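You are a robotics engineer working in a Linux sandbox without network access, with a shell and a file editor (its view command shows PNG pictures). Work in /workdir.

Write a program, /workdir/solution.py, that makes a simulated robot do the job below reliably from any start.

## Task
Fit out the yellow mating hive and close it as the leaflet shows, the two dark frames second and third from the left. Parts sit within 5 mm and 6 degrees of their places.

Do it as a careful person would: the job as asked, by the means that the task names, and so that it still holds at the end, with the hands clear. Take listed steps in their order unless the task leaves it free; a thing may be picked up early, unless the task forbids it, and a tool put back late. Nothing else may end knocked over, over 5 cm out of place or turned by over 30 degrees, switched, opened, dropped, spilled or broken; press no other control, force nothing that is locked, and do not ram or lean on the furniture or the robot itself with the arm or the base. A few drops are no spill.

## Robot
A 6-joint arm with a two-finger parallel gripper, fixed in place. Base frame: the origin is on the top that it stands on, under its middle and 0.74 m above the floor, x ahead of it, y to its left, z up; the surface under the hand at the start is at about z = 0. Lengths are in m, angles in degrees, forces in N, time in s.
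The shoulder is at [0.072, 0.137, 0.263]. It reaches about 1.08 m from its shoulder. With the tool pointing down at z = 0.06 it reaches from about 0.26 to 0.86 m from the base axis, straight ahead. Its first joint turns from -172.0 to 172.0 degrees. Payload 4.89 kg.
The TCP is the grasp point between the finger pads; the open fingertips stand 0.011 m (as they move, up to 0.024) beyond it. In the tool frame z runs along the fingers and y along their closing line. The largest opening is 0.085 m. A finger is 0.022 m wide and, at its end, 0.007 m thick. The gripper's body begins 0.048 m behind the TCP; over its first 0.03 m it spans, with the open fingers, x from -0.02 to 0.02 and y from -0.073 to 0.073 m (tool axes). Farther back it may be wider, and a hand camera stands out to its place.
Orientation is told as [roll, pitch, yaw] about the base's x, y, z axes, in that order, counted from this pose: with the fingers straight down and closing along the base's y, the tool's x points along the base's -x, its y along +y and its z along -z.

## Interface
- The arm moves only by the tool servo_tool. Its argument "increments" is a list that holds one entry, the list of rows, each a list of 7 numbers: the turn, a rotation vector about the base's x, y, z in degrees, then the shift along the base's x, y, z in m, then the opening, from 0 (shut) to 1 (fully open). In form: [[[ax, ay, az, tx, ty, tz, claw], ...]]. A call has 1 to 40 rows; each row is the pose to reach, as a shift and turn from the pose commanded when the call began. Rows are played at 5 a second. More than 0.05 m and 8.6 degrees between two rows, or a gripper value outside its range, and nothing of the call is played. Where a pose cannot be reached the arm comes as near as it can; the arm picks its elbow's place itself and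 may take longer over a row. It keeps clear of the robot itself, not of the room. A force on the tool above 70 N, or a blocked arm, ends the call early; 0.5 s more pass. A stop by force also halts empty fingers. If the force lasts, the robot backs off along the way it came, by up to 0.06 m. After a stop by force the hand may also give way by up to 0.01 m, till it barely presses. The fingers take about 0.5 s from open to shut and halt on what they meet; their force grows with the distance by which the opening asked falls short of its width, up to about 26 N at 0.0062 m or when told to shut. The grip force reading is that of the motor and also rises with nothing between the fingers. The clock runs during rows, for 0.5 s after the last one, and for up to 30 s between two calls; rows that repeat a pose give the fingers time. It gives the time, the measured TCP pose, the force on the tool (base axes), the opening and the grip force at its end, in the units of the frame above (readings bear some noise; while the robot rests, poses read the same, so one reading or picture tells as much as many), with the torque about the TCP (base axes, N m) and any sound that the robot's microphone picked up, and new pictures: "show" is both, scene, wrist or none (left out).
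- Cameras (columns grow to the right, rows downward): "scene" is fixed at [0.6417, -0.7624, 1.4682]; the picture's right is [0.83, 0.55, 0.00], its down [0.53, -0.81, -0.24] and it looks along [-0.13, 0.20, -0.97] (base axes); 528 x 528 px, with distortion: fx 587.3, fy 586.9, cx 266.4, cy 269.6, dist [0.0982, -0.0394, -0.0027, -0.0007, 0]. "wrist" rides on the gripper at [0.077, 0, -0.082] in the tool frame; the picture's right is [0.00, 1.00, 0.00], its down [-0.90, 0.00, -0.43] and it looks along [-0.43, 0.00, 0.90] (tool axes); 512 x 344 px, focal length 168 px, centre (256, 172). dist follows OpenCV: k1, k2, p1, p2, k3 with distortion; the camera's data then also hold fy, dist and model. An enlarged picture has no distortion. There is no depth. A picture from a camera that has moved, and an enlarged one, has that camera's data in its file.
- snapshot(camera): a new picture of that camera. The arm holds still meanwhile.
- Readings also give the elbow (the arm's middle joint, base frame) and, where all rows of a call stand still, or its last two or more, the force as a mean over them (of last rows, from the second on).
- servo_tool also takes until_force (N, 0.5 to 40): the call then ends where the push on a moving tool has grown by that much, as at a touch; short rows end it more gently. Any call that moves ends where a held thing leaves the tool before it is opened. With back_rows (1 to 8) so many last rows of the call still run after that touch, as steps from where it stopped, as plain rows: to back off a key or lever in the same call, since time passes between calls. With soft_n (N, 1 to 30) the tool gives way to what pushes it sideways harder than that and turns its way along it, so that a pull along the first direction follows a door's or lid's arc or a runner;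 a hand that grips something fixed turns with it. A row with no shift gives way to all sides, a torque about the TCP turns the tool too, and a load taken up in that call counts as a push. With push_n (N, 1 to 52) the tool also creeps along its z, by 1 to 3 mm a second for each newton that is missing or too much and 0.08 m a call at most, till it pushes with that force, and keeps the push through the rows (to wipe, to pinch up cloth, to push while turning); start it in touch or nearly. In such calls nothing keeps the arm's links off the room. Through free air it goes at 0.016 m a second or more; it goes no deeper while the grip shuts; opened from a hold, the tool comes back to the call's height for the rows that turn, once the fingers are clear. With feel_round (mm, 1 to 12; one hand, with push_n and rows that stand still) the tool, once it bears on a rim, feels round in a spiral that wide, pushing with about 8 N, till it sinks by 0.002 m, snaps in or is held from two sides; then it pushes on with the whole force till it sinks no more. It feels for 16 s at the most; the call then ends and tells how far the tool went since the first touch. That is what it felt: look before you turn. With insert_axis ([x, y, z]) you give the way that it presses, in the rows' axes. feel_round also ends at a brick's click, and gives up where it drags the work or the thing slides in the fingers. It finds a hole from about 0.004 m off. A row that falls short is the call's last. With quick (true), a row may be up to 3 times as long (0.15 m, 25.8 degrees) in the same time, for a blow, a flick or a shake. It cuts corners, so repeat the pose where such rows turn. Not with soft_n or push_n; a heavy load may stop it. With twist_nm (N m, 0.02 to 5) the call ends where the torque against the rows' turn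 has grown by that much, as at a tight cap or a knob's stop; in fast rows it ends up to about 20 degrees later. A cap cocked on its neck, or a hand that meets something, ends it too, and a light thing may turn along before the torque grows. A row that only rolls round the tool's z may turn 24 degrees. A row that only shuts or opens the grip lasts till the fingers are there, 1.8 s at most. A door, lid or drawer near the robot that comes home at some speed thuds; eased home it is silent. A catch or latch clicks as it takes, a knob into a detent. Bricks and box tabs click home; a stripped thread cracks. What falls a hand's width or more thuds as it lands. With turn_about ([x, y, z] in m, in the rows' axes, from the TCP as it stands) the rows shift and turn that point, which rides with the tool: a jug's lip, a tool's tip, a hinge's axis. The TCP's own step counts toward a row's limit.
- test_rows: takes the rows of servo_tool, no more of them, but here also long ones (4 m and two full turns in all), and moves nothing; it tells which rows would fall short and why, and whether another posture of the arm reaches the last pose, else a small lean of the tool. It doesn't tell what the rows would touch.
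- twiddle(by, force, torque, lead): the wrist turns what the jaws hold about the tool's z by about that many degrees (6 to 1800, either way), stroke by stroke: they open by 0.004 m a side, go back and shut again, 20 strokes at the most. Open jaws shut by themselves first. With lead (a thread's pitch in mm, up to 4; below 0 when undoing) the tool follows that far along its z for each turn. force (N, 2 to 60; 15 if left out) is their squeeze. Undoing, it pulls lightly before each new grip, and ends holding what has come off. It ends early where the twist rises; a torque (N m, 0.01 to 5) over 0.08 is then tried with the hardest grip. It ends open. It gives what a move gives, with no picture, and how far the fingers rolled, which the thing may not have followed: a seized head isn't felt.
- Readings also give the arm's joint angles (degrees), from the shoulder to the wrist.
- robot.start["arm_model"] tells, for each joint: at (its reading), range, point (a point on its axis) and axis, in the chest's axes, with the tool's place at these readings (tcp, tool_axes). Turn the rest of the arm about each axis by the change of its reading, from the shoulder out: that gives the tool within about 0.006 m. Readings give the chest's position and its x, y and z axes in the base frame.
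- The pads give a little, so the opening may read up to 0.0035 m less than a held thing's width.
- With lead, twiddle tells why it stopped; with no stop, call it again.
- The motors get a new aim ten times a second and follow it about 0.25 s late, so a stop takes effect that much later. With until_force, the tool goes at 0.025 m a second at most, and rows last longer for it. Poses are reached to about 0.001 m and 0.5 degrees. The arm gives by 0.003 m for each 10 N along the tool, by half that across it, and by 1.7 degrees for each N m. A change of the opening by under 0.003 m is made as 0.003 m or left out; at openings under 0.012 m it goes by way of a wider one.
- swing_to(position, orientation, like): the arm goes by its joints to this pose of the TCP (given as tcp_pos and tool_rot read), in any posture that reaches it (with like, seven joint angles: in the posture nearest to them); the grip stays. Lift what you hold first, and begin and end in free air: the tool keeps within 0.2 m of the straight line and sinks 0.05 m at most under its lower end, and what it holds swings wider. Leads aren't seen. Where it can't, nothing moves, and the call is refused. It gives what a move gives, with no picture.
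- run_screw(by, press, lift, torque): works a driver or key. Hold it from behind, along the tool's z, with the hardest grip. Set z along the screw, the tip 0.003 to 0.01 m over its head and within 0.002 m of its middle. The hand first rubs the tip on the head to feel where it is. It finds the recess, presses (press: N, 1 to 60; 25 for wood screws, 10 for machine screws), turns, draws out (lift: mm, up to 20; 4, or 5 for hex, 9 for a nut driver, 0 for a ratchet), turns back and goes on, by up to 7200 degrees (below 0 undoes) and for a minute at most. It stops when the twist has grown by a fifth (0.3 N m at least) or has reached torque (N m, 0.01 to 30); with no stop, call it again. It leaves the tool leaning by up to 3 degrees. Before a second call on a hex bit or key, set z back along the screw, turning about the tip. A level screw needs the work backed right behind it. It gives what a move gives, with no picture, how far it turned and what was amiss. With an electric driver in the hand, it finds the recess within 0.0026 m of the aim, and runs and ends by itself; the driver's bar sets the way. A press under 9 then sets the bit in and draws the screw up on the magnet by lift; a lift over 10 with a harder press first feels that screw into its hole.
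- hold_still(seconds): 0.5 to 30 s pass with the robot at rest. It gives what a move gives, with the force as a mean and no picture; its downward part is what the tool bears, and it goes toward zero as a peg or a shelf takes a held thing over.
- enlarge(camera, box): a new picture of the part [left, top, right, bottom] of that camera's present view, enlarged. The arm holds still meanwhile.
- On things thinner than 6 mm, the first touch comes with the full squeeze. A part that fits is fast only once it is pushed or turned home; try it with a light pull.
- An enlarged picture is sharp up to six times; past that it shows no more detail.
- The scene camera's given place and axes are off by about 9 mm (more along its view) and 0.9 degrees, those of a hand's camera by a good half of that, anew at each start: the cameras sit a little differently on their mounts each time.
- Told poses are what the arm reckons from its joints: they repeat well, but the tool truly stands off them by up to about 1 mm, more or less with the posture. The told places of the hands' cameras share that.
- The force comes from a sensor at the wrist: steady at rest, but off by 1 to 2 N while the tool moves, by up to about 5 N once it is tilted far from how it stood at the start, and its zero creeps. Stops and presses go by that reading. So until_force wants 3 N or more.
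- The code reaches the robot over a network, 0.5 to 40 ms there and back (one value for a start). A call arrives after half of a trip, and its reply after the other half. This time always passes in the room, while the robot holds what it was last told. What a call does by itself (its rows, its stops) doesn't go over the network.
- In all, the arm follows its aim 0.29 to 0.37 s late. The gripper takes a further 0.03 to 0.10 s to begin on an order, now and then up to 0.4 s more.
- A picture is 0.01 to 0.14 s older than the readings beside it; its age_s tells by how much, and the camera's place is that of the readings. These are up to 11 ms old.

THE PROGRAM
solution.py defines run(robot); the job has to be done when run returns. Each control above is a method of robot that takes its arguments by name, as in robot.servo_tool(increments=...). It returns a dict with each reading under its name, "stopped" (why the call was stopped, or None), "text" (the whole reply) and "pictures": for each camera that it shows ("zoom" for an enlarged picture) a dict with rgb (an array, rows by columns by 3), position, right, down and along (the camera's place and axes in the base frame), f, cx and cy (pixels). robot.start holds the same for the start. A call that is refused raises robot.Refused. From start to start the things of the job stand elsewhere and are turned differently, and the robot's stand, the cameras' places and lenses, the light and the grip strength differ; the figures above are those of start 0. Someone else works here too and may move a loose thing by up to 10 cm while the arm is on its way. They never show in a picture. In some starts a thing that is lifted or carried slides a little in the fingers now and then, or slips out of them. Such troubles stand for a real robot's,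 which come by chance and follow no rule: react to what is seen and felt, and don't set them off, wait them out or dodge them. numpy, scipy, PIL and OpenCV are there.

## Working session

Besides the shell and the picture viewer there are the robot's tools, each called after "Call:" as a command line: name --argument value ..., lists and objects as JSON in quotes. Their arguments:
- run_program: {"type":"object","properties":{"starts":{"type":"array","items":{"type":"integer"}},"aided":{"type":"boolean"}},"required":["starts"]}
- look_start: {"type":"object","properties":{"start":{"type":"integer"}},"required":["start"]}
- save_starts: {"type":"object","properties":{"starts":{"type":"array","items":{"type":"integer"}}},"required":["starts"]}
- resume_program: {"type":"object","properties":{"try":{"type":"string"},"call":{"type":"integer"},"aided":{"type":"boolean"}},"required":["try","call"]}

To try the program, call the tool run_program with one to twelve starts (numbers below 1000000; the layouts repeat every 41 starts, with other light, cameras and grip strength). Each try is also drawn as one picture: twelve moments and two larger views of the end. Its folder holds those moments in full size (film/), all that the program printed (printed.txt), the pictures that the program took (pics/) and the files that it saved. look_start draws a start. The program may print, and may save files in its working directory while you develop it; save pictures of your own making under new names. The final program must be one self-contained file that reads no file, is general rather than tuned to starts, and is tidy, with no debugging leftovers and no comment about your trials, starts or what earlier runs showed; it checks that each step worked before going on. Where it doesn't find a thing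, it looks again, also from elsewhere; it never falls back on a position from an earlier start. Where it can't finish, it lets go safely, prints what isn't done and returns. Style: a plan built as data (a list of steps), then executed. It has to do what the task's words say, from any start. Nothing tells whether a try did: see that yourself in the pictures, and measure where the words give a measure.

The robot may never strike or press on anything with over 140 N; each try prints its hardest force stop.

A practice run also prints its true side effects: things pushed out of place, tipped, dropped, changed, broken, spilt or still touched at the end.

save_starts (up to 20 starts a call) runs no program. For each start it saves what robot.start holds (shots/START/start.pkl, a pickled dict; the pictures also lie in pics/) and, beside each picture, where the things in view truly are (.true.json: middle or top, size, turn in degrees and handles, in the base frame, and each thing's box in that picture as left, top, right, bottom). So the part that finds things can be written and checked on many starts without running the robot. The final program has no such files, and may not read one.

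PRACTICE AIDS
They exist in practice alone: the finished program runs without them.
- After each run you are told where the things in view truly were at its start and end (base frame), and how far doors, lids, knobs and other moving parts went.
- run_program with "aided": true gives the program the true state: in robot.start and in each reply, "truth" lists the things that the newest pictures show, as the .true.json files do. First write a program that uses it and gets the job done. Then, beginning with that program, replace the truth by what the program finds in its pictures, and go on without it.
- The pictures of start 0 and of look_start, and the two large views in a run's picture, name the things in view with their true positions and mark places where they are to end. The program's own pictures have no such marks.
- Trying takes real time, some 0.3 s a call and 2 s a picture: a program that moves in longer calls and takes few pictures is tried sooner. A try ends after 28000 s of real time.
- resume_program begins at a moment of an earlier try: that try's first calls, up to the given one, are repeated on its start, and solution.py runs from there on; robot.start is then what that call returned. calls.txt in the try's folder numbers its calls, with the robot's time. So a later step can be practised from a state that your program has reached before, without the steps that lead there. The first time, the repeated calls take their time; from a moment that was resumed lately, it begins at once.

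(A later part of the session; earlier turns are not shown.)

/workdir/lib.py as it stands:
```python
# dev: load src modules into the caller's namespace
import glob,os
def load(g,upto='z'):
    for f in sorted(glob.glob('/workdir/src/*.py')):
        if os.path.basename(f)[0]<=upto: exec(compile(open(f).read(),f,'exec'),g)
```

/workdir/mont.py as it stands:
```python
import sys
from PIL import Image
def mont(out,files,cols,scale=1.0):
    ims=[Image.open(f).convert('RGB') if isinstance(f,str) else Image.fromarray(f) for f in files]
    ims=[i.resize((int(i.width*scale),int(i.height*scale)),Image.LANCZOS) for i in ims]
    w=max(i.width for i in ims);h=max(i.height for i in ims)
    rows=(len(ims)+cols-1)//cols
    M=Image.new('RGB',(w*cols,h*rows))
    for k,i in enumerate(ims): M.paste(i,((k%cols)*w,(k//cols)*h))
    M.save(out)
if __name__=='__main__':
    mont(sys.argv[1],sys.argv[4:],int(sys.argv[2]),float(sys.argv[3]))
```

```bash
cd /workdir && cat src/l_hands.py src/m_leaflet.py src/z_main.py
```

```text
# ---------------------------------------------------------------- taking and setting down

TOUCH = 4.0
NUDGES = [(0, 0), (0, 0), (2.5, 0), (-2.5, 0), (0, 2), (0, -2), (5, 0), (-5, 0)]  # mm, across and along the closing line


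def go_to(bench, tool):
    joints = joints_for(tool)
    if joints is None or not bench.travel(joints):
        raise Trouble("no free way was found for the arm")


def holds(bench, width):
    return max(width - 0.005, 0.001) < bench.arm.width < width + 0.003


def take(bench, thing, transfer):
    """Look once more from just above, reach in by feel, shut the fingers and lift."""
    arm, grip, planned = bench.arm, transfer.grip, thing.pose
    arm.opening = transfer.opening
    thing.tried_grips.append((planned @ grip.pose)[:3, 2])
    go_to(bench, backed_off(planned @ grip.pose)[-1])
    if not recognise(bench, thing, [bench.picture(thing.corners(0.03))]):
        raise Trouble(f"the {thing.name} is not where it was")
    distance, angle = thing.error(planned)
    if distance > 0.006 or angle > 6:
        thing.tried_grips.pop()
        raise Trouble(f"the {thing.name} has moved")
    tool = nearest_twin(thing, thing.pose, planned) @ grip.pose
    if arm.follow(backed_off(tool)[::-4], 0.022, until_force=TOUCH) and np.linalg.norm((arm.pose - tool)[:3, 3]) > 0.003:
        raise Trouble(f"the hand met something on its way to the {thing.name}")
    arm.set_fingers(0)
    if not holds(bench, grip.width):
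        raise Trouble(f"the fingers missed the {thing.name}")
    bench.load, bench.load_pose, bench.load_width = thing, inverse(grip.pose), grip.width
    if arm.move(shift(z=transfer.rise) @ arm.pose, 0.022, until_force=12) or not holds(bench, grip.width):
        raise Trouble(f"the {thing.name} did not come up")


def nearest_twin(thing, pose, like):
    """The pose, turned as near to `like` as the thing's symmetry allows."""
    if thing.kind.turns > 2:
        return pose @ turn("z", heading((inverse(pose) @ like)[:3, 0]))
    return min(thing.twins(pose), key=lambda twin: np.linalg.norm(rotation_between(twin, like)))


def study_load(bench, views):
    """See how the part sits between the fingers. It may have slid down; a swing is believed only if it is plain."""
    tool, load, others = bench.arm.pose, bench.load, bench.bodies()
    down = -UP @ tool[:3, :3]
    pivot = tool @ shift(z=fingertip(bench.load_width) - 0.005) @ turn("y", heading(down[[2, 0]]))

    def trial(slide, swing, leeway, reach):
        guess = pivot @ turn("y", swing) @ shift(z=slide) @ inverse(pivot) @ tool @ bench.load_pose
        pose, quality = fit(load.shape, guess, views, leeway, reach, others, pivot)
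        return Match(pose, quality / load.kind.plain)

    best, *slid = [trial(slide, 0, (0.3, 0.3, 0.6, 0.1, 0.1, 0.1), 0.002) for slide in (0, 0.004, 0.008)]
    best = preferred(best, best_of(slid), 1.1)
    if best.quality < SURE:
        swung = [trial(slide, swing, (1, 0.5, 2, 0.1, 2, 0.1), 0.005) for slide in (0, 0.006) for swing in (-8, 8, -20, 20)]
        best = preferred(best, best_of(swung), 1.4)
    if best.quality > 0.3:
        bench.load_pose = inverse(tool) @ best.pose


def line_up(bench, spot):
    """Hold the load over the spot, and see both in the same pictures."""
    arm, load = bench.arm, bench.load
    for _ in range(4):
        hover = spot.poses()[0] @ inverse(bench.load_pose)
        go_to(bench, vantage(bench, hover, spot.base))
        here = apply(arm.pose @ bench.load_pose, load.shape.corners)
        views = [bench.picture(np.vstack([here, apply(spot.poses()[-1], load.shape.corners)]))]
        if spot.base is not None:
            views.append(bench.picture(bench.hive.corners(0.01)))
        study_load(bench, views)
        if spot.base is not None:
            if not recognise(bench, bench.hive, views):
                raise Trouble("the hive is not where it was")
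            if spot.base is not bench.hive:
                spot.base.pose = judge(bench, spot.base, spot.base.pose, views, 0.002).pose
        better = spot.poses()[0] @ inverse(bench.load_pose)
        if np.linalg.norm((better - hover)[:3, 3]) < 0.006 and np.linalg.norm(rotation_between(better, hover)) < 4:
            return
    raise Trouble(f"the {load.name} could not be lined up")


def vantage(bench, hover, base):
    """The hover pose, or one beside it if the load would hide what it is to go on."""
    if base is None or bench.load.shape.radius < 0.1:
        return hover
    room = Room(bench.bodies())
    options = [shift(z=0.06) @ shift(*(side * unit(hover[:3, 1] * [1, 1, 0]) - back * unit(hover[:3, 3] * [1, 1, 0]))) @ hover
               for back in (0, 0.1) for side in (-0.14, 0.14)]
    return next((tool for tool in options if joints_for(tool) is not None
                 and room.clearance(joints_for(tool), bench.carried()) > 0.02), hover)


def set_down(bench, transfer):
    """Lower the load by feel till it sits on its spot; where it catches, lift it and line it up anew."""
    arm, thing, spot = bench.arm, bench.load, transfer.spot
    for nudge in NUDGES:
        line_up(bench, spot)
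        grip = Grip(inverse(bench.load_pose), bench.load_width, 0)
        cost, drop = place_cost(bench, Room(bench.bodies()), grip, spot)
        if cost == np.inf and np.linalg.norm((grip.pose - transfer.grip.pose)[:3, 3]) > 0.003:
            raise Trouble(f"the {thing.name} has shifted too far in the hand")
        drop = drop if cost < np.inf else transfer.drop
        tools = [pose @ grip.pose for pose in spot.poses(drop)]
        aside = apply(turn("z", heading(tools[-1][:3, 1]) - 90), (*nudge, 0)) * MM
        tools = [shift(*aside) @ tool for tool in tools[:-1]] + [shift(*aside / 2) @ tools[-1]]
        if np.linalg.norm((arm.pose - tools[0])[:3, 3]) > 0.012:
            go_to(bench, tools[0])
        stopped = (arm.follow([*tools[:-1], shift(z=0.006) @ tools[-1]], 0.012, until_force=TOUCH)
                   or arm.move(shift(z=0 if drop else -0.003) @ tools[-1], 0.006, until_force=TOUCH))
        if not holds(bench, bench.load_width):
            raise Trouble(f"the {thing.name} slipped out")
        if not stopped or arm.pose[2, 3] - tools[-1][2, 3] < 0.003:
            let_go(bench)
            thing.pose = spot.poses()[-1]
            return
        arm.follow([tool for tool in tools[::-1] if tool[2, 3] > arm.pose[2, 3]] or tools[:1], 0.03)
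    raise Trouble(f"the {thing.name} would not go into its place")


def let_go(bench):
    arm = bench.arm
    bench.load.pose, bench.load = arm.pose @ bench.load_pose, None
    arm.set_fingers(bench.load_width + LET_GO)
    back_away(bench)


def back_away(bench):
    """Draw the hand back along its fingers, or upward where that is out of reach."""
    arm = bench.arm
    ways = [backed_off(arm.pose)[-1], shift(z=STAND_OFF) @ arm.pose, shift(z=STAND_OFF / 2) @ arm.pose]
    arm.move(next((tool for tool in ways if joints_for(tool) is not None), arm.pose), 0.025, until_force=8)


def recover(bench):
    """After trouble: put down what is still held, and get the hand clear."""
    arm, thing = bench.arm, bench.load
    if thing is not None and holds(bench, bench.load_width):
        room, grip = Room(bench.bodies()), Grip(inverse(bench.load_pose), bench.load_width, 0)
        spots = [Spot(None, thing.pose, [(0, 0, 100)])] + rests(bench, thing)
        for spot in spots:
            cost, drop = place_cost(bench, room, grip, spot)
            if cost < 6:
                return set_down(bench, Transfer(cost, grip, None, None, spot, drop))
        arm.move(shift(z=-0.2) @ arm.pose, 0.015, until_force=TOUCH)
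        return let_go(bench)
    if thing is not None:
        below = arm.pose @ bench.load_pose
        thing.pose, bench.load = shift(z=thing.kind.floor - apply(below, thing.shape.corners)[:, 2].min()) @ below, None
    elif arm.opening < arm.width:
        arm.set_fingers(arm.width + LET_GO)
    if Room(bench.bodies()).clearance(arm.joints, bench.carried()) < 0.02:
        back_away(bench)
    return None


def sits_well(bench, thing, spot, tolerance):
    """Check in the pictures that a part that was let go is on its spot, within so many mm and degrees."""
    views = [bench.picture(thing.corners(0.03))]
    for last in (False, True):
        match = judge(bench, thing, spot.poses()[-1], views, 0.004)
        thing.pose = match.pose
        distance, angle = thing.error(spot.poses()[-1])
        if match.quality > (0.4 if last else 0.65) and distance < tolerance * MM and angle < tolerance + 1:
            found = inverse(spot.poses()[-1]) @ nearest_twin(thing, match.pose, spot.poses()[-1])
            thing.pose = spot.poses()[-1] @ shift(*found[:2, 3]) @ turn("z", heading(found[:3, 0]))
            return True
        if not last:
            views += bench.look_at(np.vstack([thing.corners(), bench.hive.corners()]), 2, bench.things, views)
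            recognise(bench, bench.hive, views[1:])
    return False


def install(bench, name, base, pose, way, fall=0):
    """Bring one part of that name to its place in the hive."""
    spot = Spot(bench.first(base), pose, way, fall)
    loose = [thing for thing in bench.things if thing.name == name and thing.seat is None]
    thing = min(loose, key=lambda one: getattr(len(loose) > 1 and best_transfer(bench, one, one.pose, [spot]), "cost", np.inf))
    troubles = []
    for _ in range(9):
        try:
            if troubles:
                look_round(bench, thing)
            locate(bench, thing, 2 + (thing.shape is SLIDE))
            if troubles and thing.error(spot.poses()[-1])[0] < 0.006 and sits_well(bench, thing, spot, min(5, 3 + len(troubles))):
                return bench.seat(thing)
            carried, transfer = next_transfer(bench, thing, spot)
            if carried is not thing:
                locate(bench, carried)
            take(bench, carried, transfer)
            set_down(bench, transfer)
            if carried is thing and transfer.spot.way is way and sits_well(bench, thing, spot, 4):
                return bench.seat(thing)
        except Trouble as trouble:
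            recover(bench)
            troubles.append(str(trouble))
            if troubles.count(str(trouble)) == 3:
                raise
            print(f"Trying again: {trouble}.")
    raise Trouble(f"the {name} does not stay in its place")


# ---------------------------------------------------------------- the leaflet, which stands in the shoulder's sweep

def arm_space(bench):
    """Capsules that the shoulder and the upper arm fill, as the arm turns and reaches for the parts."""
    parts = [thing.middle - HUB for thing in bench.loose() + [bench.hive]]
    leftmost = max(heading(part) - np.degrees(np.arcsin(SIDE_STEP / np.hypot(*part[:2]))) for part in parts)
    return ([limbs([base, 0, 90, 90, 90, 0])[0] for base in range(-60, 31, 5)]
            + [limbs([leftmost + 2, lift, 30, 90, 90, 0])[1] for lift in (50, 70)])


def arm_room(space, pose):
    """The clearance of a leaflet in this pose from that space."""
    corner = apply(pose, SHEET.wire[(SHEET.wire[:, 0] < 0) & (SHEET.wire[:, 2] > 0.18)])
    return min(capsule_gap(corner, *capsule) for capsule in space)


def roomier_stance(bench, space):
    """The nearest pose out of the arm's way that the leaflet can be carried to; failing that, the roomiest."""
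    leaflet, room = bench.leaflet, Room(bench.bodies(bench.leaflet))
    least = min(0.005, room.gap_to(LEAFLET, leaflet.pose, table=False) - 0.001)

    def pose_at(x, y, yaw, share=1.0):
        return leaflet.pose @ shift(share * x, share * y) @ turn("z", share * yaw)

    def cost(option):
        return np.hypot(*option[:2]) + abs(option[2]) / 1000 - 15 * min(arm_room(space, pose_at(*option)), 0.012)

    options = itertools.product(np.arange(-0.01, 0.13, 0.005), np.arange(-0.03, 0.101, 0.01), range(-24, 9, 4))
    for option in sorted(options, key=cost):
        if all(room.gap_to(LEAFLET, shift(z=lift) @ pose_at(*option, share), table=False) > least - slack
               for share, lift, slack in ((1, 0, 0), (0.25, 0.01, 0.003), (0.5, 0.01, 0.003), (0.75, 0.01, 0.003))):
            return pose_at(*option)
    return leaflet.pose


def carry_leaflet(bench, target):
    """Lift the leaflet a little by its top edge and stand it at the target."""
    arm, leaflet = bench.arm, bench.leaflet
    room = Room(bench.bodies(leaflet))
    usable = [grip for grip in leaflet.kind.grips
              if within_reach(bench, Room(bench.bodies()), backed_off(leaflet.pose @ grip.pose)[::4])
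              and within_reach(bench, room, [target @ grip.pose, leaflet.pose @ grip.pose])]
    if not usable:
        raise Trouble("the leaflet is out of reach")
    grip = min(usable, key=lambda grip: slant_cost(leaflet.pose @ grip.pose) + abs(joints_for(leaflet.pose @ grip.pose)[5]) / 300)
    arm.opening = 0.04
    go_to(bench, backed_off(leaflet.pose @ grip.pose)[-1])
    arm.move(leaflet.pose @ grip.pose, 0.022, until_force=TOUCH)
    arm.set_fingers(0)
    if holds(bench, grip.width):
        grip = grip._replace(pose=inverse(leaflet.pose) @ arm.pose)
        arm.move(shift(z=0.01) @ arm.pose, 0.02)
        arm.move(shift(z=0.01) @ target @ grip.pose, 0.02, until_force=TOUCH + 1)
        arm.move(shift(z=(target @ grip.pose - arm.pose)[2, 3]) @ arm.pose, 0.01)
        leaflet.pose = arm.pose @ inverse(grip.pose)
    arm.set_fingers(0.04)
    back_away(bench)
    locate(bench, leaflet)


def ease_past(bench, *bases):
    """Turn the arm's base slowly to these angles, if the shoulder cannot keep clear of the leaflet on the way."""
    if not Room(bench.bodies()).lets_turn(bench.arm.joints[0], bases[0]):
        print("The shoulder has to ease past the leaflet.")
        bench.travel(upright(bench.arm.joints))
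        for base in bases:
            bench.arm.swing(np.linspace(bench.arm.joints, [base, *bench.arm.joints[1:]], 60), 0.04)
        locate(bench, bench.leaflet)


def make_room(bench):
    """Stand the leaflet back as little as lets the arm pass."""
    leaflet = bench.leaflet
    if leaflet.pose is None:
        return
    bench.leaflet_home, space = leaflet.pose, arm_space(bench)
    ease_past(bench, 45)
    locate(bench, leaflet)
    for _ in range(3):
        present = arm_room(space, leaflet.pose)
        target = leaflet.pose if present > 0.005 else roomier_stance(bench, space)
        if arm_room(space, target) < present + 0.003:
            break
        carry_leaflet(bench, target)
    ease_past(bench, -60, 45)


def restore_leaflet(bench):
    for _ in range(3):
        if bench.leaflet_home is None:
            return
        distance, angle = bench.leaflet.error(bench.leaflet_home)
        if distance < 0.025 and angle < 18:
            return
        locate(bench, bench.leaflet)
        carry_leaflet(bench, bench.leaflet_home)


def stand_clear(bench):
    bench.arm.opening = FULL_OPENING
    bench.travel(upright(bench.arm.joints))


# ---------------------------------------------------------------- the plan

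def hang(name, notch):
    return install, name, "hive", at(notch, 0, RIM_Z - KINDS[name].shape.solids[0][:, 2].min() / MM), [(0, 0, 100)], 4


# Each step: what it does, the function, and its arguments. A part's place is given in the frame of the
# thing that takes it, with the way there.
PLAN = [
    ("find the hive and its parts", survey),
    ("make room for the arm", make_room),
    ("take stock", take_stock),
    ("put the entrance slide in its guides", install, "entrance slide", "hive", at(ENTRANCE_X, -63.6, FLOOR_Z),
     [(0, -10, 48), (0, -0.4, 42)], 14),
    ("stand the feeder at the right end", install, "feeder", "hive", at(FEEDER_X, 0, FLOOR_Z), [(0, 0, 118)]),
    ("put a candy block in the feeder's front half", install, "candy block", "feeder", at(-1.2, -26, 4), [(0, 0, 115)], 6),
    ("put a candy block in the feeder's back half", install, "candy block", "feeder", at(-1.2, 26, 4), [(0, 0, 115)], 6),
    ("hang the excluder beside the feeder", *hang("excluder", EXCLUDER_NOTCH)),
    ("hang a dark frame second from the left", *hang("dark frame", NOTCHES[1])),
    ("hang a dark frame third from the left", *hang("dark frame", NOTCHES[2])),
    ("hang a pale frame first from the left", *hang("pale frame", NOTCHES[0])),
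    ("hang a pale frame fourth from the left", *hang("pale frame", NOTCHES[3])),
    ("hang a pale frame fifth from the left", *hang("pale frame", NOTCHES[4])),
    ("lay the crown board on, its big hole over the feeder", install, "crown board", "hive", at(0, 0, LEDGE_Z + 0.7), [(0, 0, 25)]),
    ("put the cork in the big hole", install, "cork", "crown board", at(BIG_HOLE_X, 0, 2), [(0, 0, 18)]),
    ("hang the queen cage in the small hole", install, "queen cage", "crown board", at(SMALL_HOLE_X, 0, -36), [(0, 0, 54)]),
    ("put the roof on", install, "roof", "hive", at(0, 0, 98.5), [(0, 0, 50)]),
]
TIDY_UP = [
    ("put the leaflet back", restore_leaflet),
    ("take the hand clear", stand_clear),
]


def execute(bench, steps):
    """Take the steps in their order, up to one that fails."""
    for number, (_, action, *arguments) in enumerate(steps):
        try:
            action(bench, *arguments)
        except (Trouble, bench.robot.Refused) as trouble:
            print(f"Stopped: {trouble}. Not done: {'; '.join(step[0] for step in steps[number:])}.")
            return False
    return True


def run(robot):
    bench = Bench(robot)
    if all([execute(bench, PLAN)] + [execute(bench, [step]) for step in TIDY_UP]):
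        print("The hive is fitted out and closed.")
```

View /workdir/tmp/a.png

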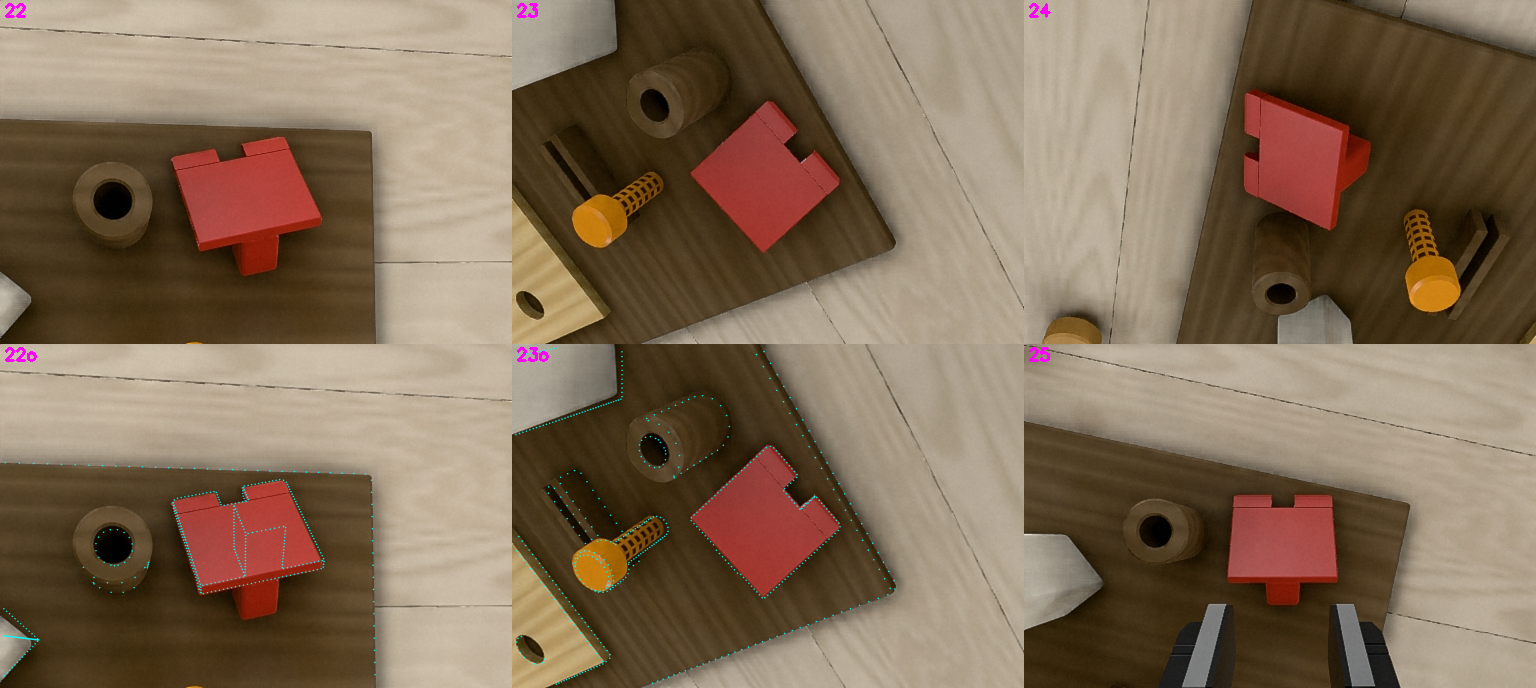

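```bash
cd /workdir && cat dv.py && cat exp/log.py && cat vw.py && cat mk.sh && ls; ls runs | tail -30; nproc
```

```text
# dev helpers on top of src
import lib,pickle,glob,json,time,sys; lib.load(globals())
from mont import mont
np.set_printoptions(precision=3,suppress=True,linewidth=160)
NAMES={'mating hive body':HIVE,'pale wax frame':PALE_FRAME,'dark comb frame':DARK_FRAME,'bee candy block':CANDY,'entrance slide':SLIDE,'hive feeder':FEEDER,'queen excluder':EXCLUDER,'crown board':CROWN,'queen cage':CAGE,'feed hole cork':CORK,'hive roof':ROOF,'mating hive leaflet':LEAFLET}
def tpose(t):
    sh=NAMES[t['name']]
    return shift(*t['centre'])@turn('z',t['yaw'])@turn('x',t['tilt'] if 'slide' in t['name'] else 0)@shift(*-sh.middle)
def tool(l):
    T=shift(*l['tcp']); T[:3,:3]=Rotation.from_euler('xyz',l['rot'],degrees=True).as_matrix()@np.diag([-1.,1,-1]); return T
def getviews(s,cam):
    L=pickle.load(open(f'runs/007_start{s}/log.pkl','rb'))
    V=[]
    for l in L[2:]:
        v=View(l['pic'],cam,[(hand(l['width']),tool(l))]); v.tag=l['tag']; v.truth=l['truth']; V.append(v)
    cam.balance(V[:3])
    tr=[t for t in L[0]['truth'] if t['name'] in NAMES]
    for l in L[1:]:
        for n in NAMES:
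            a=[t for t in l['truth'] if t['name']==n]
            if len(a)>sum(t['name']==n for t in tr): tr=[t for t in tr if t['name']!=n]+a
    return V,tr
def overlay(v,bodies,k=2,crop=None):
    im=cv2.resize(v.rgb,None,fx=k,fy=k,interpolation=cv2.INTER_CUBIC)
    for i,(sh,T) in enumerate(bodies):
        P=visible_edges(v,sh,T,[b for j,b in enumerate(bodies) if j!=i])[0]
        for q in v.project(apply(T,P)): cv2.circle(im,tuple(np.round(((q+0.5)*k-0.5)*8).astype(int)),7,(0,255,255),-1,cv2.LINE_AA,3)
    return im
def labels(v,bodies,st=2):
    U,W=np.meshgrid(np.arange(0,v.size[0],st),np.arange(0,v.size[1],st)); px=np.column_stack([U.ravel(),W.ravel()])
    rays=unit(np.column_stack([(px-v.centre)/v.focal,np.ones(len(px))]))@v.pose[:3,:3].T; o=v.pose[:3,3]
    best=np.full(len(px),np.inf); lab=np.full(len(px),-1); who=np.full(len(px),-1); up=np.zeros(len(px))
    for i,(sh,T) in enumerate(list(bodies)+v.foreground):
        near=np.where(np.linalg.norm(np.cross(rays,apply(T,sh.middle)-o),axis=1)<sh.radius)[0]
        for a in range(0,len(near),5000):
            n=near[a:a+5000]; r,f=sh.cast(apply(inverse(T),o),rays[n]@T[:3,:3]); ok=r<best[n]
            best[n[ok]]=r[ok]; lab[n[ok]]=sh.colours[f[ok]]; who[n[ok]]=i; up[n[ok]]=sh.planes[f[ok],:3]@T[2,:3]
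    G=o+rays*(-o[2]/np.minimum(rays[:,2],-1e-6))[:,None]
    return lab.reshape(U.shape),who.reshape(U.shape),up.reshape(U.shape),G.reshape(*U.shape,3),v.rgb[::st,::st]
import re
def survey(s,run='011'):
    L,tr=pickle.load(open(f'runs/{run}_start{s}/log.pkl','rb')); cam=Camera(L[0]["pic"])
    V=[View(l['pic'],cam,[(hand(0.085),l['tool']),(STAND,np.eye(4)),(UPPER_LIMB,arm_frames(l['q'])[1])]) for l in L]; cam.balance(V)
    return V,[t for t in tr if t['name'] in NAMES],L
KN={'mating hive body':'hive','pale wax frame':'pale frame','dark comb frame':'dark frame','bee candy block':'candy block','entrance slide':'entrance slide','hive feeder':'feeder','queen excluder':'excluder','crown board':'crown board','queen cage':'queen cage','feed hole cork':'cork','hive roof':'roof','mating hive leaflet':'leaflet'}
def truth_bench(s):
    st=pickle.load(open(f'shots/{s}/start.pkl','rb'))
    class Rb: start=st
    b=Bench(Rb()); T=json.load(open(glob.glob(f'shots/{s}/pics/*scene.true.json')[0])); T=T if isinstance(T,list) else T['things']
    for t in T:
        if t['name'] in KN:
            th=[x for x in b.things if x.name==KN[t['name']] and x.pose is None][0]; th.pose=tpose(t)
    ex=b.first('excluder').pose; b.first('frame rack').pose=shift(*ex[:2,3])@turn('z',heading(ex[:3,0]))@shift(0.0225)
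    # board: guess from the parts that stand on it
    on=[x.middle[:2] for x in b.things if x.name in('feeder','candy block','queen cage','crown board')]
    a=45 if s not in(0,8) else 0
    b.first('parts board').pose=shift(*(np.mean(on,0)+[0.02,0]))@turn('z',a); b.first('parts board').shape=Shape([box("dark", (-149, 149), (-159.6, 159.6), (0, 8))])
    return b
_runs={}
def runlog(run):
    if run not in _runs: _runs[run]=pickle.load(open(f'runs/{run}/log.pkl','rb'))
    return _runs[run]
def bench_of(S):
    class Rb: start=dict(pictures=dict(wrist=dict(rgb=np.zeros((344,512,3)),f=S['focal'])),grip_width=S['width'],tcp_pos=[0,0,0],tool_rot=[0,0,0],**{'joint angles':np.insert(S['joints'],2,0)})
    b=Bench(Rb()); b.arm.pose=S['tool']; b.arm.opening=S['opening']
    for n,p,s in S['things']:
        t=[t for t in b.things if t.name==n and not hasattr(t,'_set')][0]; t._set=1; t.pose,t.seat=p,s
    b.hive.looks=joined([(HIVE,np.eye(4))]+[(t.shape,t.seat) for t in b.things if t.seat is not None])
    b.camera.correction=S['corr'].copy()
    if S['gains'] is not None: b.camera.palette=make_palette(S['gains'])
    b.load=None if S['load'] is None else b.things[S['load']]; b.load_pose,b.load_width=S['load_pose'],S['load_width']; b.leaflet_home=S['home']
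    return b
def replay(run,ids):
    """bench at the last of these pictures, and the views"""
    L=runlog(run)[0]; b=bench_of(L[ids[-1]]['state']); V=[]
    for i in ids:
        l=L[i]; S=l['state']; fg=[(hand(S['opening'] if S['load'] is None else max(S['width'],0)),S['tool'])]
        if S['load'] is not None: fg.append((KINDS[S['things'][S['load']][0]].shape,S['tool']@S['load_pose']))
        m=l['mount']; v=View(dict(rgb=cv2.imdecode(l['png'],1),f=l['f'],cx=l['centre'][0]+.5,cy=l['centre'][1]+.5,position=m[:3,3],right=m[:3,0],down=m[:3,1],along=m[:3,2]),b.camera,fg+[(STAND,np.eye(4)),(UPPER_LIMB,arm_frames(S['joints'])[1])])
        v.truth=l['truth']; v.id=i; V.append(v)
    return b,V
def sheet(ims,cols=3,out='tmp/a.png'):
    ims=list(ims); ims+=[np.zeros_like(ims[0])]*(-len(ims)%cols)
    cv2.imwrite(out,np.vstack([np.hstack(ims[i:i+cols]) for i in range(0,len(ims),cols)])[:,:,::-1])
# ---- dev tail: logging
import pickle as _pk, time as _tm, traceback as _tb
_KN={'mating hive body':'hive','pale wax frame':'pale frame','dark comb frame':'dark frame','bee candy block':'candy block','entrance slide':'entrance slide','hive feeder':'feeder','queen excluder':'excluder','crown board':'crown board','queen cage':'queen cage','feed hole cork':'cork','hive roof':'roof','mating hive leaflet':'leaflet'}
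class _D: n=0; t=0.0; truth={}; views=[]; states=[]; t0=_tm.time(); f=None; bench=None; gains=None; resume=None; stop=None; last=None; cap=4000
def _log(*a):
    print('%4d %5.0f %5.0f'%(_D.n,_D.t,_tm.time()-_D.t0),*a,file=_D.f,flush=True)
def _f(a,k=1,p=1): return '['+' '.join(('%.'+str(p)+'f')%(x*k) for x in np.ravel(a))+']'
def _note_truth(r):
    new={}
    for t in r.get('truth') or []:
        if t['name'] in _KN and 'centre' in t: new.setdefault(_KN[t['name']],[]).append(t)
    if r.get('pictures') or _D.n==0:
        for n,ts in new.items():
            old=[o for o in _D.truth.get(n,[]) if all(np.linalg.norm(np.subtract(o['centre'],t['centre']))>0.01 for t in ts)]
            for t in ts:
                t['n']=_D.n; b=_D.bench
                if b and _D.truth.get(n) and not (b.load and b.load.name==n):
                    o=min(_D.truth[n],key=lambda o:np.linalg.norm(np.subtract(o['centre'],t['centre']))); d=np.subtract(t['centre'],o['centre'])
                    if np.linalg.norm(d)>0.004 and _D.last!=n: _log(' MOVED',n,_f(d,1e3,0),'yaw',o.get('yaw'),t.get('yaw'),'tilt',t.get('tilt'),'since',o['n'])
            _D.truth[n]=(ts+old)[:KINDS[n].count+(KINDS[n].count>1)]
def _err(thing,pose=None):
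    pose=thing.pose if pose is None else pose
    ts=_D.truth.get(thing.name)
    if not ts or pose is None: return ''
    m=apply(pose,thing.shape.middle); t=min(ts,key=lambda t:np.linalg.norm(m-t['centre']))
    per=360/thing.kind.turns
    dy=(heading(pose[:3,0])-t.get('yaw',np.nan)+per/2)%per-per/2
    return 'err%s%s dyaw %.1f tilt %.1f/%.1f'%('' if t['n']>=_D.n-1 else '(old)',_f(m-t['centre'],1e3),dy if thing.kind.turns<3 else 0,angle_between(pose[:3,2],(0,0,1)),t.get('tilt',np.nan))
class _Robot:
    def __init__(s,r): s.r=r; s.start=r.start; s.Refused=r.Refused; _note_truth(r.start)
    def __getattr__(s,name):
        def call(**k):
            _D.n+=1
            if _tm.time()-_D.t0>_D.cap: raise RuntimeError('dev time cap')
            r=getattr(s.r,name)(**k); _D.t=r.get('time',_D.t); _note_truth(r)
            if name=='servo_tool':
                rows=np.array(k['increments'][0]); g={a:b for a,b in k.items() if a!='increments'}
                odd=[l for l in r['text'].split('\n') if not l.startswith('stopped') and any(w in l.lower() for w in ('sound','heard','leant','short','left the','slid','thud','click'))]
                _log('   servo',len(rows),_f(rows[-1,3:6],1e3,0),g or '','z %.1f'%(r['tcp_pos'][2]*1e3),'F',_f(r['ft_force']),'w %.1f g %.0f'%(r['grip_width']*1e3,r['grasp_force']),'STOP '+str(r['stopped']) if r.get('stopped') else '',*odd)
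            return r
        return call
def _wrap(name,after=None,before=None,owner=None):
    old=getattr(owner,name) if owner else globals()[name]
    def new(*a,**k):
        if before: before(*a,**k)
        t=_tm.time(); r=old(*a,**k)
        if after: after(r,_tm.time()-t,*a,**k)
        return r
    if owner: setattr(owner,name,new)
    else: globals()[name]=new
def _state(b):
    return dict(n=_D.n,things=[(t.name,t.pose,t.seat) for t in b.things],corr=b.camera.correction.copy(),gains=_D.gains,home=b.leaflet_home,opening=b.arm.opening,
                load=b.things.index(b.load) if b.load else None,load_pose=b.load_pose,load_width=b.load_width,tool=b.arm.pose,joints=b.arm.joints,width=b.arm.width,focal=b.camera.focal)
def _pic(v,dt,b,*a,**k):
    v.id=len(_D.views)
    _D.views.append(dict(png=cv2.imencode('.png',v.rgb)[1],f=v.focal,centre=v.centre,mount=v.mount,state=_state(b),truth={n:list(t) for n,t in _D.truth.items()}))
    _log('  pic',v.id,'zoom %.1f'%(v.focal/b.camera.focal),'eye',_f(v.mount[:3,3],1e3,0))
_wrap('picture',_pic,owner=Bench)
_wrap('make_palette',lambda r,dt,g:setattr(_D,'gains',g))
_Q=[]
_wrap('judge',lambda r,dt,*a,**k:_Q.append(r.quality))
_wrap('recognise',lambda r,dt,b,t,views,*a,**k:_log(' recognise',t.name,[v.id for v in views],r,'q',_f(_Q[:1]+sorted(_Q[1:])[::-1][:3],1,2),_f(t.middle,1e3,0) if t.pose is not None else None,_err(t),'%.0fs'%dt),lambda *a,**k:_Q.clear())
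_F=[]
_wrap('fit',lambda r,dt,*a,**k:_F.append(r.quality))
_wrap('study_load',lambda r,dt,b,views:_log(' load',b.load.name,[v.id for v in views],'q',_f(_F[:1]+sorted(_F[1:])[::-1][:1],1,2),'moved',_f(apply(b.load_pose,b.load.shape.middle)-apply(_D.lp,b.load.shape.middle),1e3),_f(rotation_between(_D.lp,b.load_pose)),_err(b.load,b.arm.pose@b.load_pose)),lambda b,v:(_F.clear(),setattr(_D,'lp',b.load_pose)))
_wrap('calibrate',lambda r,dt,b,*v:_log(' calibrate',_f(b.camera.correction[:3],1e3),_f(np.degrees(b.camera.correction[3:]),1,2),_err(b.hive)))
def _tr(r,dt,b,t,spot):
    c,tr=r; sl=lambda T:angle_between(T[:3,2],(0,0,-1))
    _log(' transfer',c.name,'to',tr.spot.base and tr.spot.base.name,'final' if tr.spot.way is spot.way else 'REST','cost %.1f lean %d,%d width %.1f open %.1f rise %d drop %d'%(tr.cost,sl(c.pose@tr.grip.pose),sl(tr.spot.poses()[-1]@tr.grip.pose),tr.grip.width*1e3,tr.opening*1e3,tr.rise*1e3,tr.drop*1e3),'grip',_f(tr.grip.pose[:3,3],1e3),'%.0fs'%dt)
_wrap('next_transfer',_tr)
_wrap('take',None,lambda b,t,*a:setattr(_D,'last',t.name))
for _n in ('take','set_down','line_up','let_go','recover','locate','carry_leaflet'):
    _wrap(_n,None,lambda b,*a,_n=_n,**k:_log(' >',_n,getattr(a[0],'name','') if a else ''))
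_wrap('sits_well',lambda r,dt,b,t,spot,tol:_log(' sits_well',t.name,r,'q',_f(_Q[-1:],1,2),'off',_f(t.error(spot.poses()[-1])[0],1e3),'%.1f'%t.error(spot.poses()[-1])[1],_err(t)))
_ti=Trouble.__init__
Trouble.__init__=lambda s,*a:(_ti(s,*a),_log(' TROUBLE',*a) if 'does not stay' not in a[0] else None)[0]
def run(robot):
    _D.f=open('log.txt','w'); robot=_Robot(robot); first=0
    if _D.resume:
        S=_pk.loads(_D.resume); robot.start=dict(robot.start,pictures=dict(wrist=dict(rgb=np.zeros((344,512,3)),f=S['focal']))); _D.n=S['n']; first=S['step']
    b=_D.bench=Bench(robot)
    if _D.resume:
        for t,(n,p,s) in zip(b.things,S['things']): t.pose,t.seat=p,s
        b.hive.looks=joined([(HIVE,np.eye(4))]+[(t.shape,t.seat) for t in b.things if t.seat is not None])
        b.camera.correction=S['corr']; b.camera.palette=make_palette(S['gains']); b.leaflet_home=S['home']; b.arm.opening=S['opening']
    def marked(i,st):
        def act(b,*a):
            if _D.stop is not None and i>=_D.stop and i<len(PLAN): raise Trouble('dev stop')
            _D.states.append(dict(_state(b),step=i)); _log('STEP',i,st[0]); globals()[st[1].__name__](b,*a)
        return (st[0],act,*st[2:])
    try:
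        done=execute(b,[marked(i,s) for i,s in enumerate(PLAN)][first:])
        if execute(b,[marked(i+len(PLAN),s) for i,s in enumerate(TIDY_UP)]) and done: print('ALL DONE')
    except Exception: print(_tb.format_exc()[-900:])
    finally:
        _pk.dump((_D.views,_D.states),open('log.pkl','wb')); print('calls',_D.n,'pics',len(_D.views),'robot s %.0f real s %.0f'%(_D.t,_tm.time()-_D.t0))
# vw.py RUN id id ... : contact sheet of logged pictures (id with 'o' suffix: overlay of believed poses)
from dv import *
ims=[]
for a in sys.argv[2:]:
    b,V=replay(sys.argv[1],[int(a.rstrip('o'))]); v=V[0]
    im=v.rgb.copy()
    if a.endswith('o'):
        B=b.bodies()+([(b.load.shape,b.arm.pose@b.load_pose)] if b.load else []); im=cv2.resize(overlay(v,B,2),tuple(v.size),interpolation=cv2.INTER_AREA)
    im=cv2.resize(im,(512,344)); cv2.putText(im,a,(4,16),0,0.55,(255,0,255),2); ims.append(im)
sheet(ims,3 if len(ims)!=4 else 2)
# mk.sh "starts a" "starts b": the mock on two cores
export OMP_NUM_THREADS=1 OPENBLAS_NUM_THREADS=1; M=${M:-mock.py}
(timeout 570 python $M $1 > tmp/m1.txt 2>&1 & timeout 570 python $M $2 > tmp/m2.txt 2>&1; wait); cut -c1-${W:-330} tmp/m1.txt tmp/m2.txt | tail -40
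build.py
dev.py
dv.py
ed.py
ev.sh
exp
lg.sh
lib.py
m1.py
m10.py
m2.py
m3.py
m4.py
m5.py
m6.py
m7.py
m8.py
m9.py
mfit.py
mk.sh
mock.py
mont.py
pics
resume.py
runs
shots
solution.py
src
start0
t1.py
t10.py
t11.py
t12.py
t13.py
t14.py
t15.py
t16.py
t17.py
t18.py
t19.py
t2.py
t20.py
t21.py
t22.py
t23.py
t24.py
t25.py
t26.py
t27.py
t28.py
t29.py
t3.py
t30.py
t31.py
t32.py
t33.py
t34.py
t35.py
t4.py
t5.py
t6.py
t7.py
t8.py
t9.py
tmp
v1.py
v2.py
v3.py
v4.py
v5.py
v6.py
v7.py
vw.py
010_start18
011_start0
011_start1
011_start10
011_start13
011_start15
011_start18
011_start20
011_start24
012_start24
013_start24
014_start24
015_start0
015_start13
016_start0
016_start1
016_start13
016_start18
017_start24
018_start0
018_start1
018_start13
018_start18
019_start0
020_start0
020_start1
020_start18
020_start2
020_start3
020_start5
2
```

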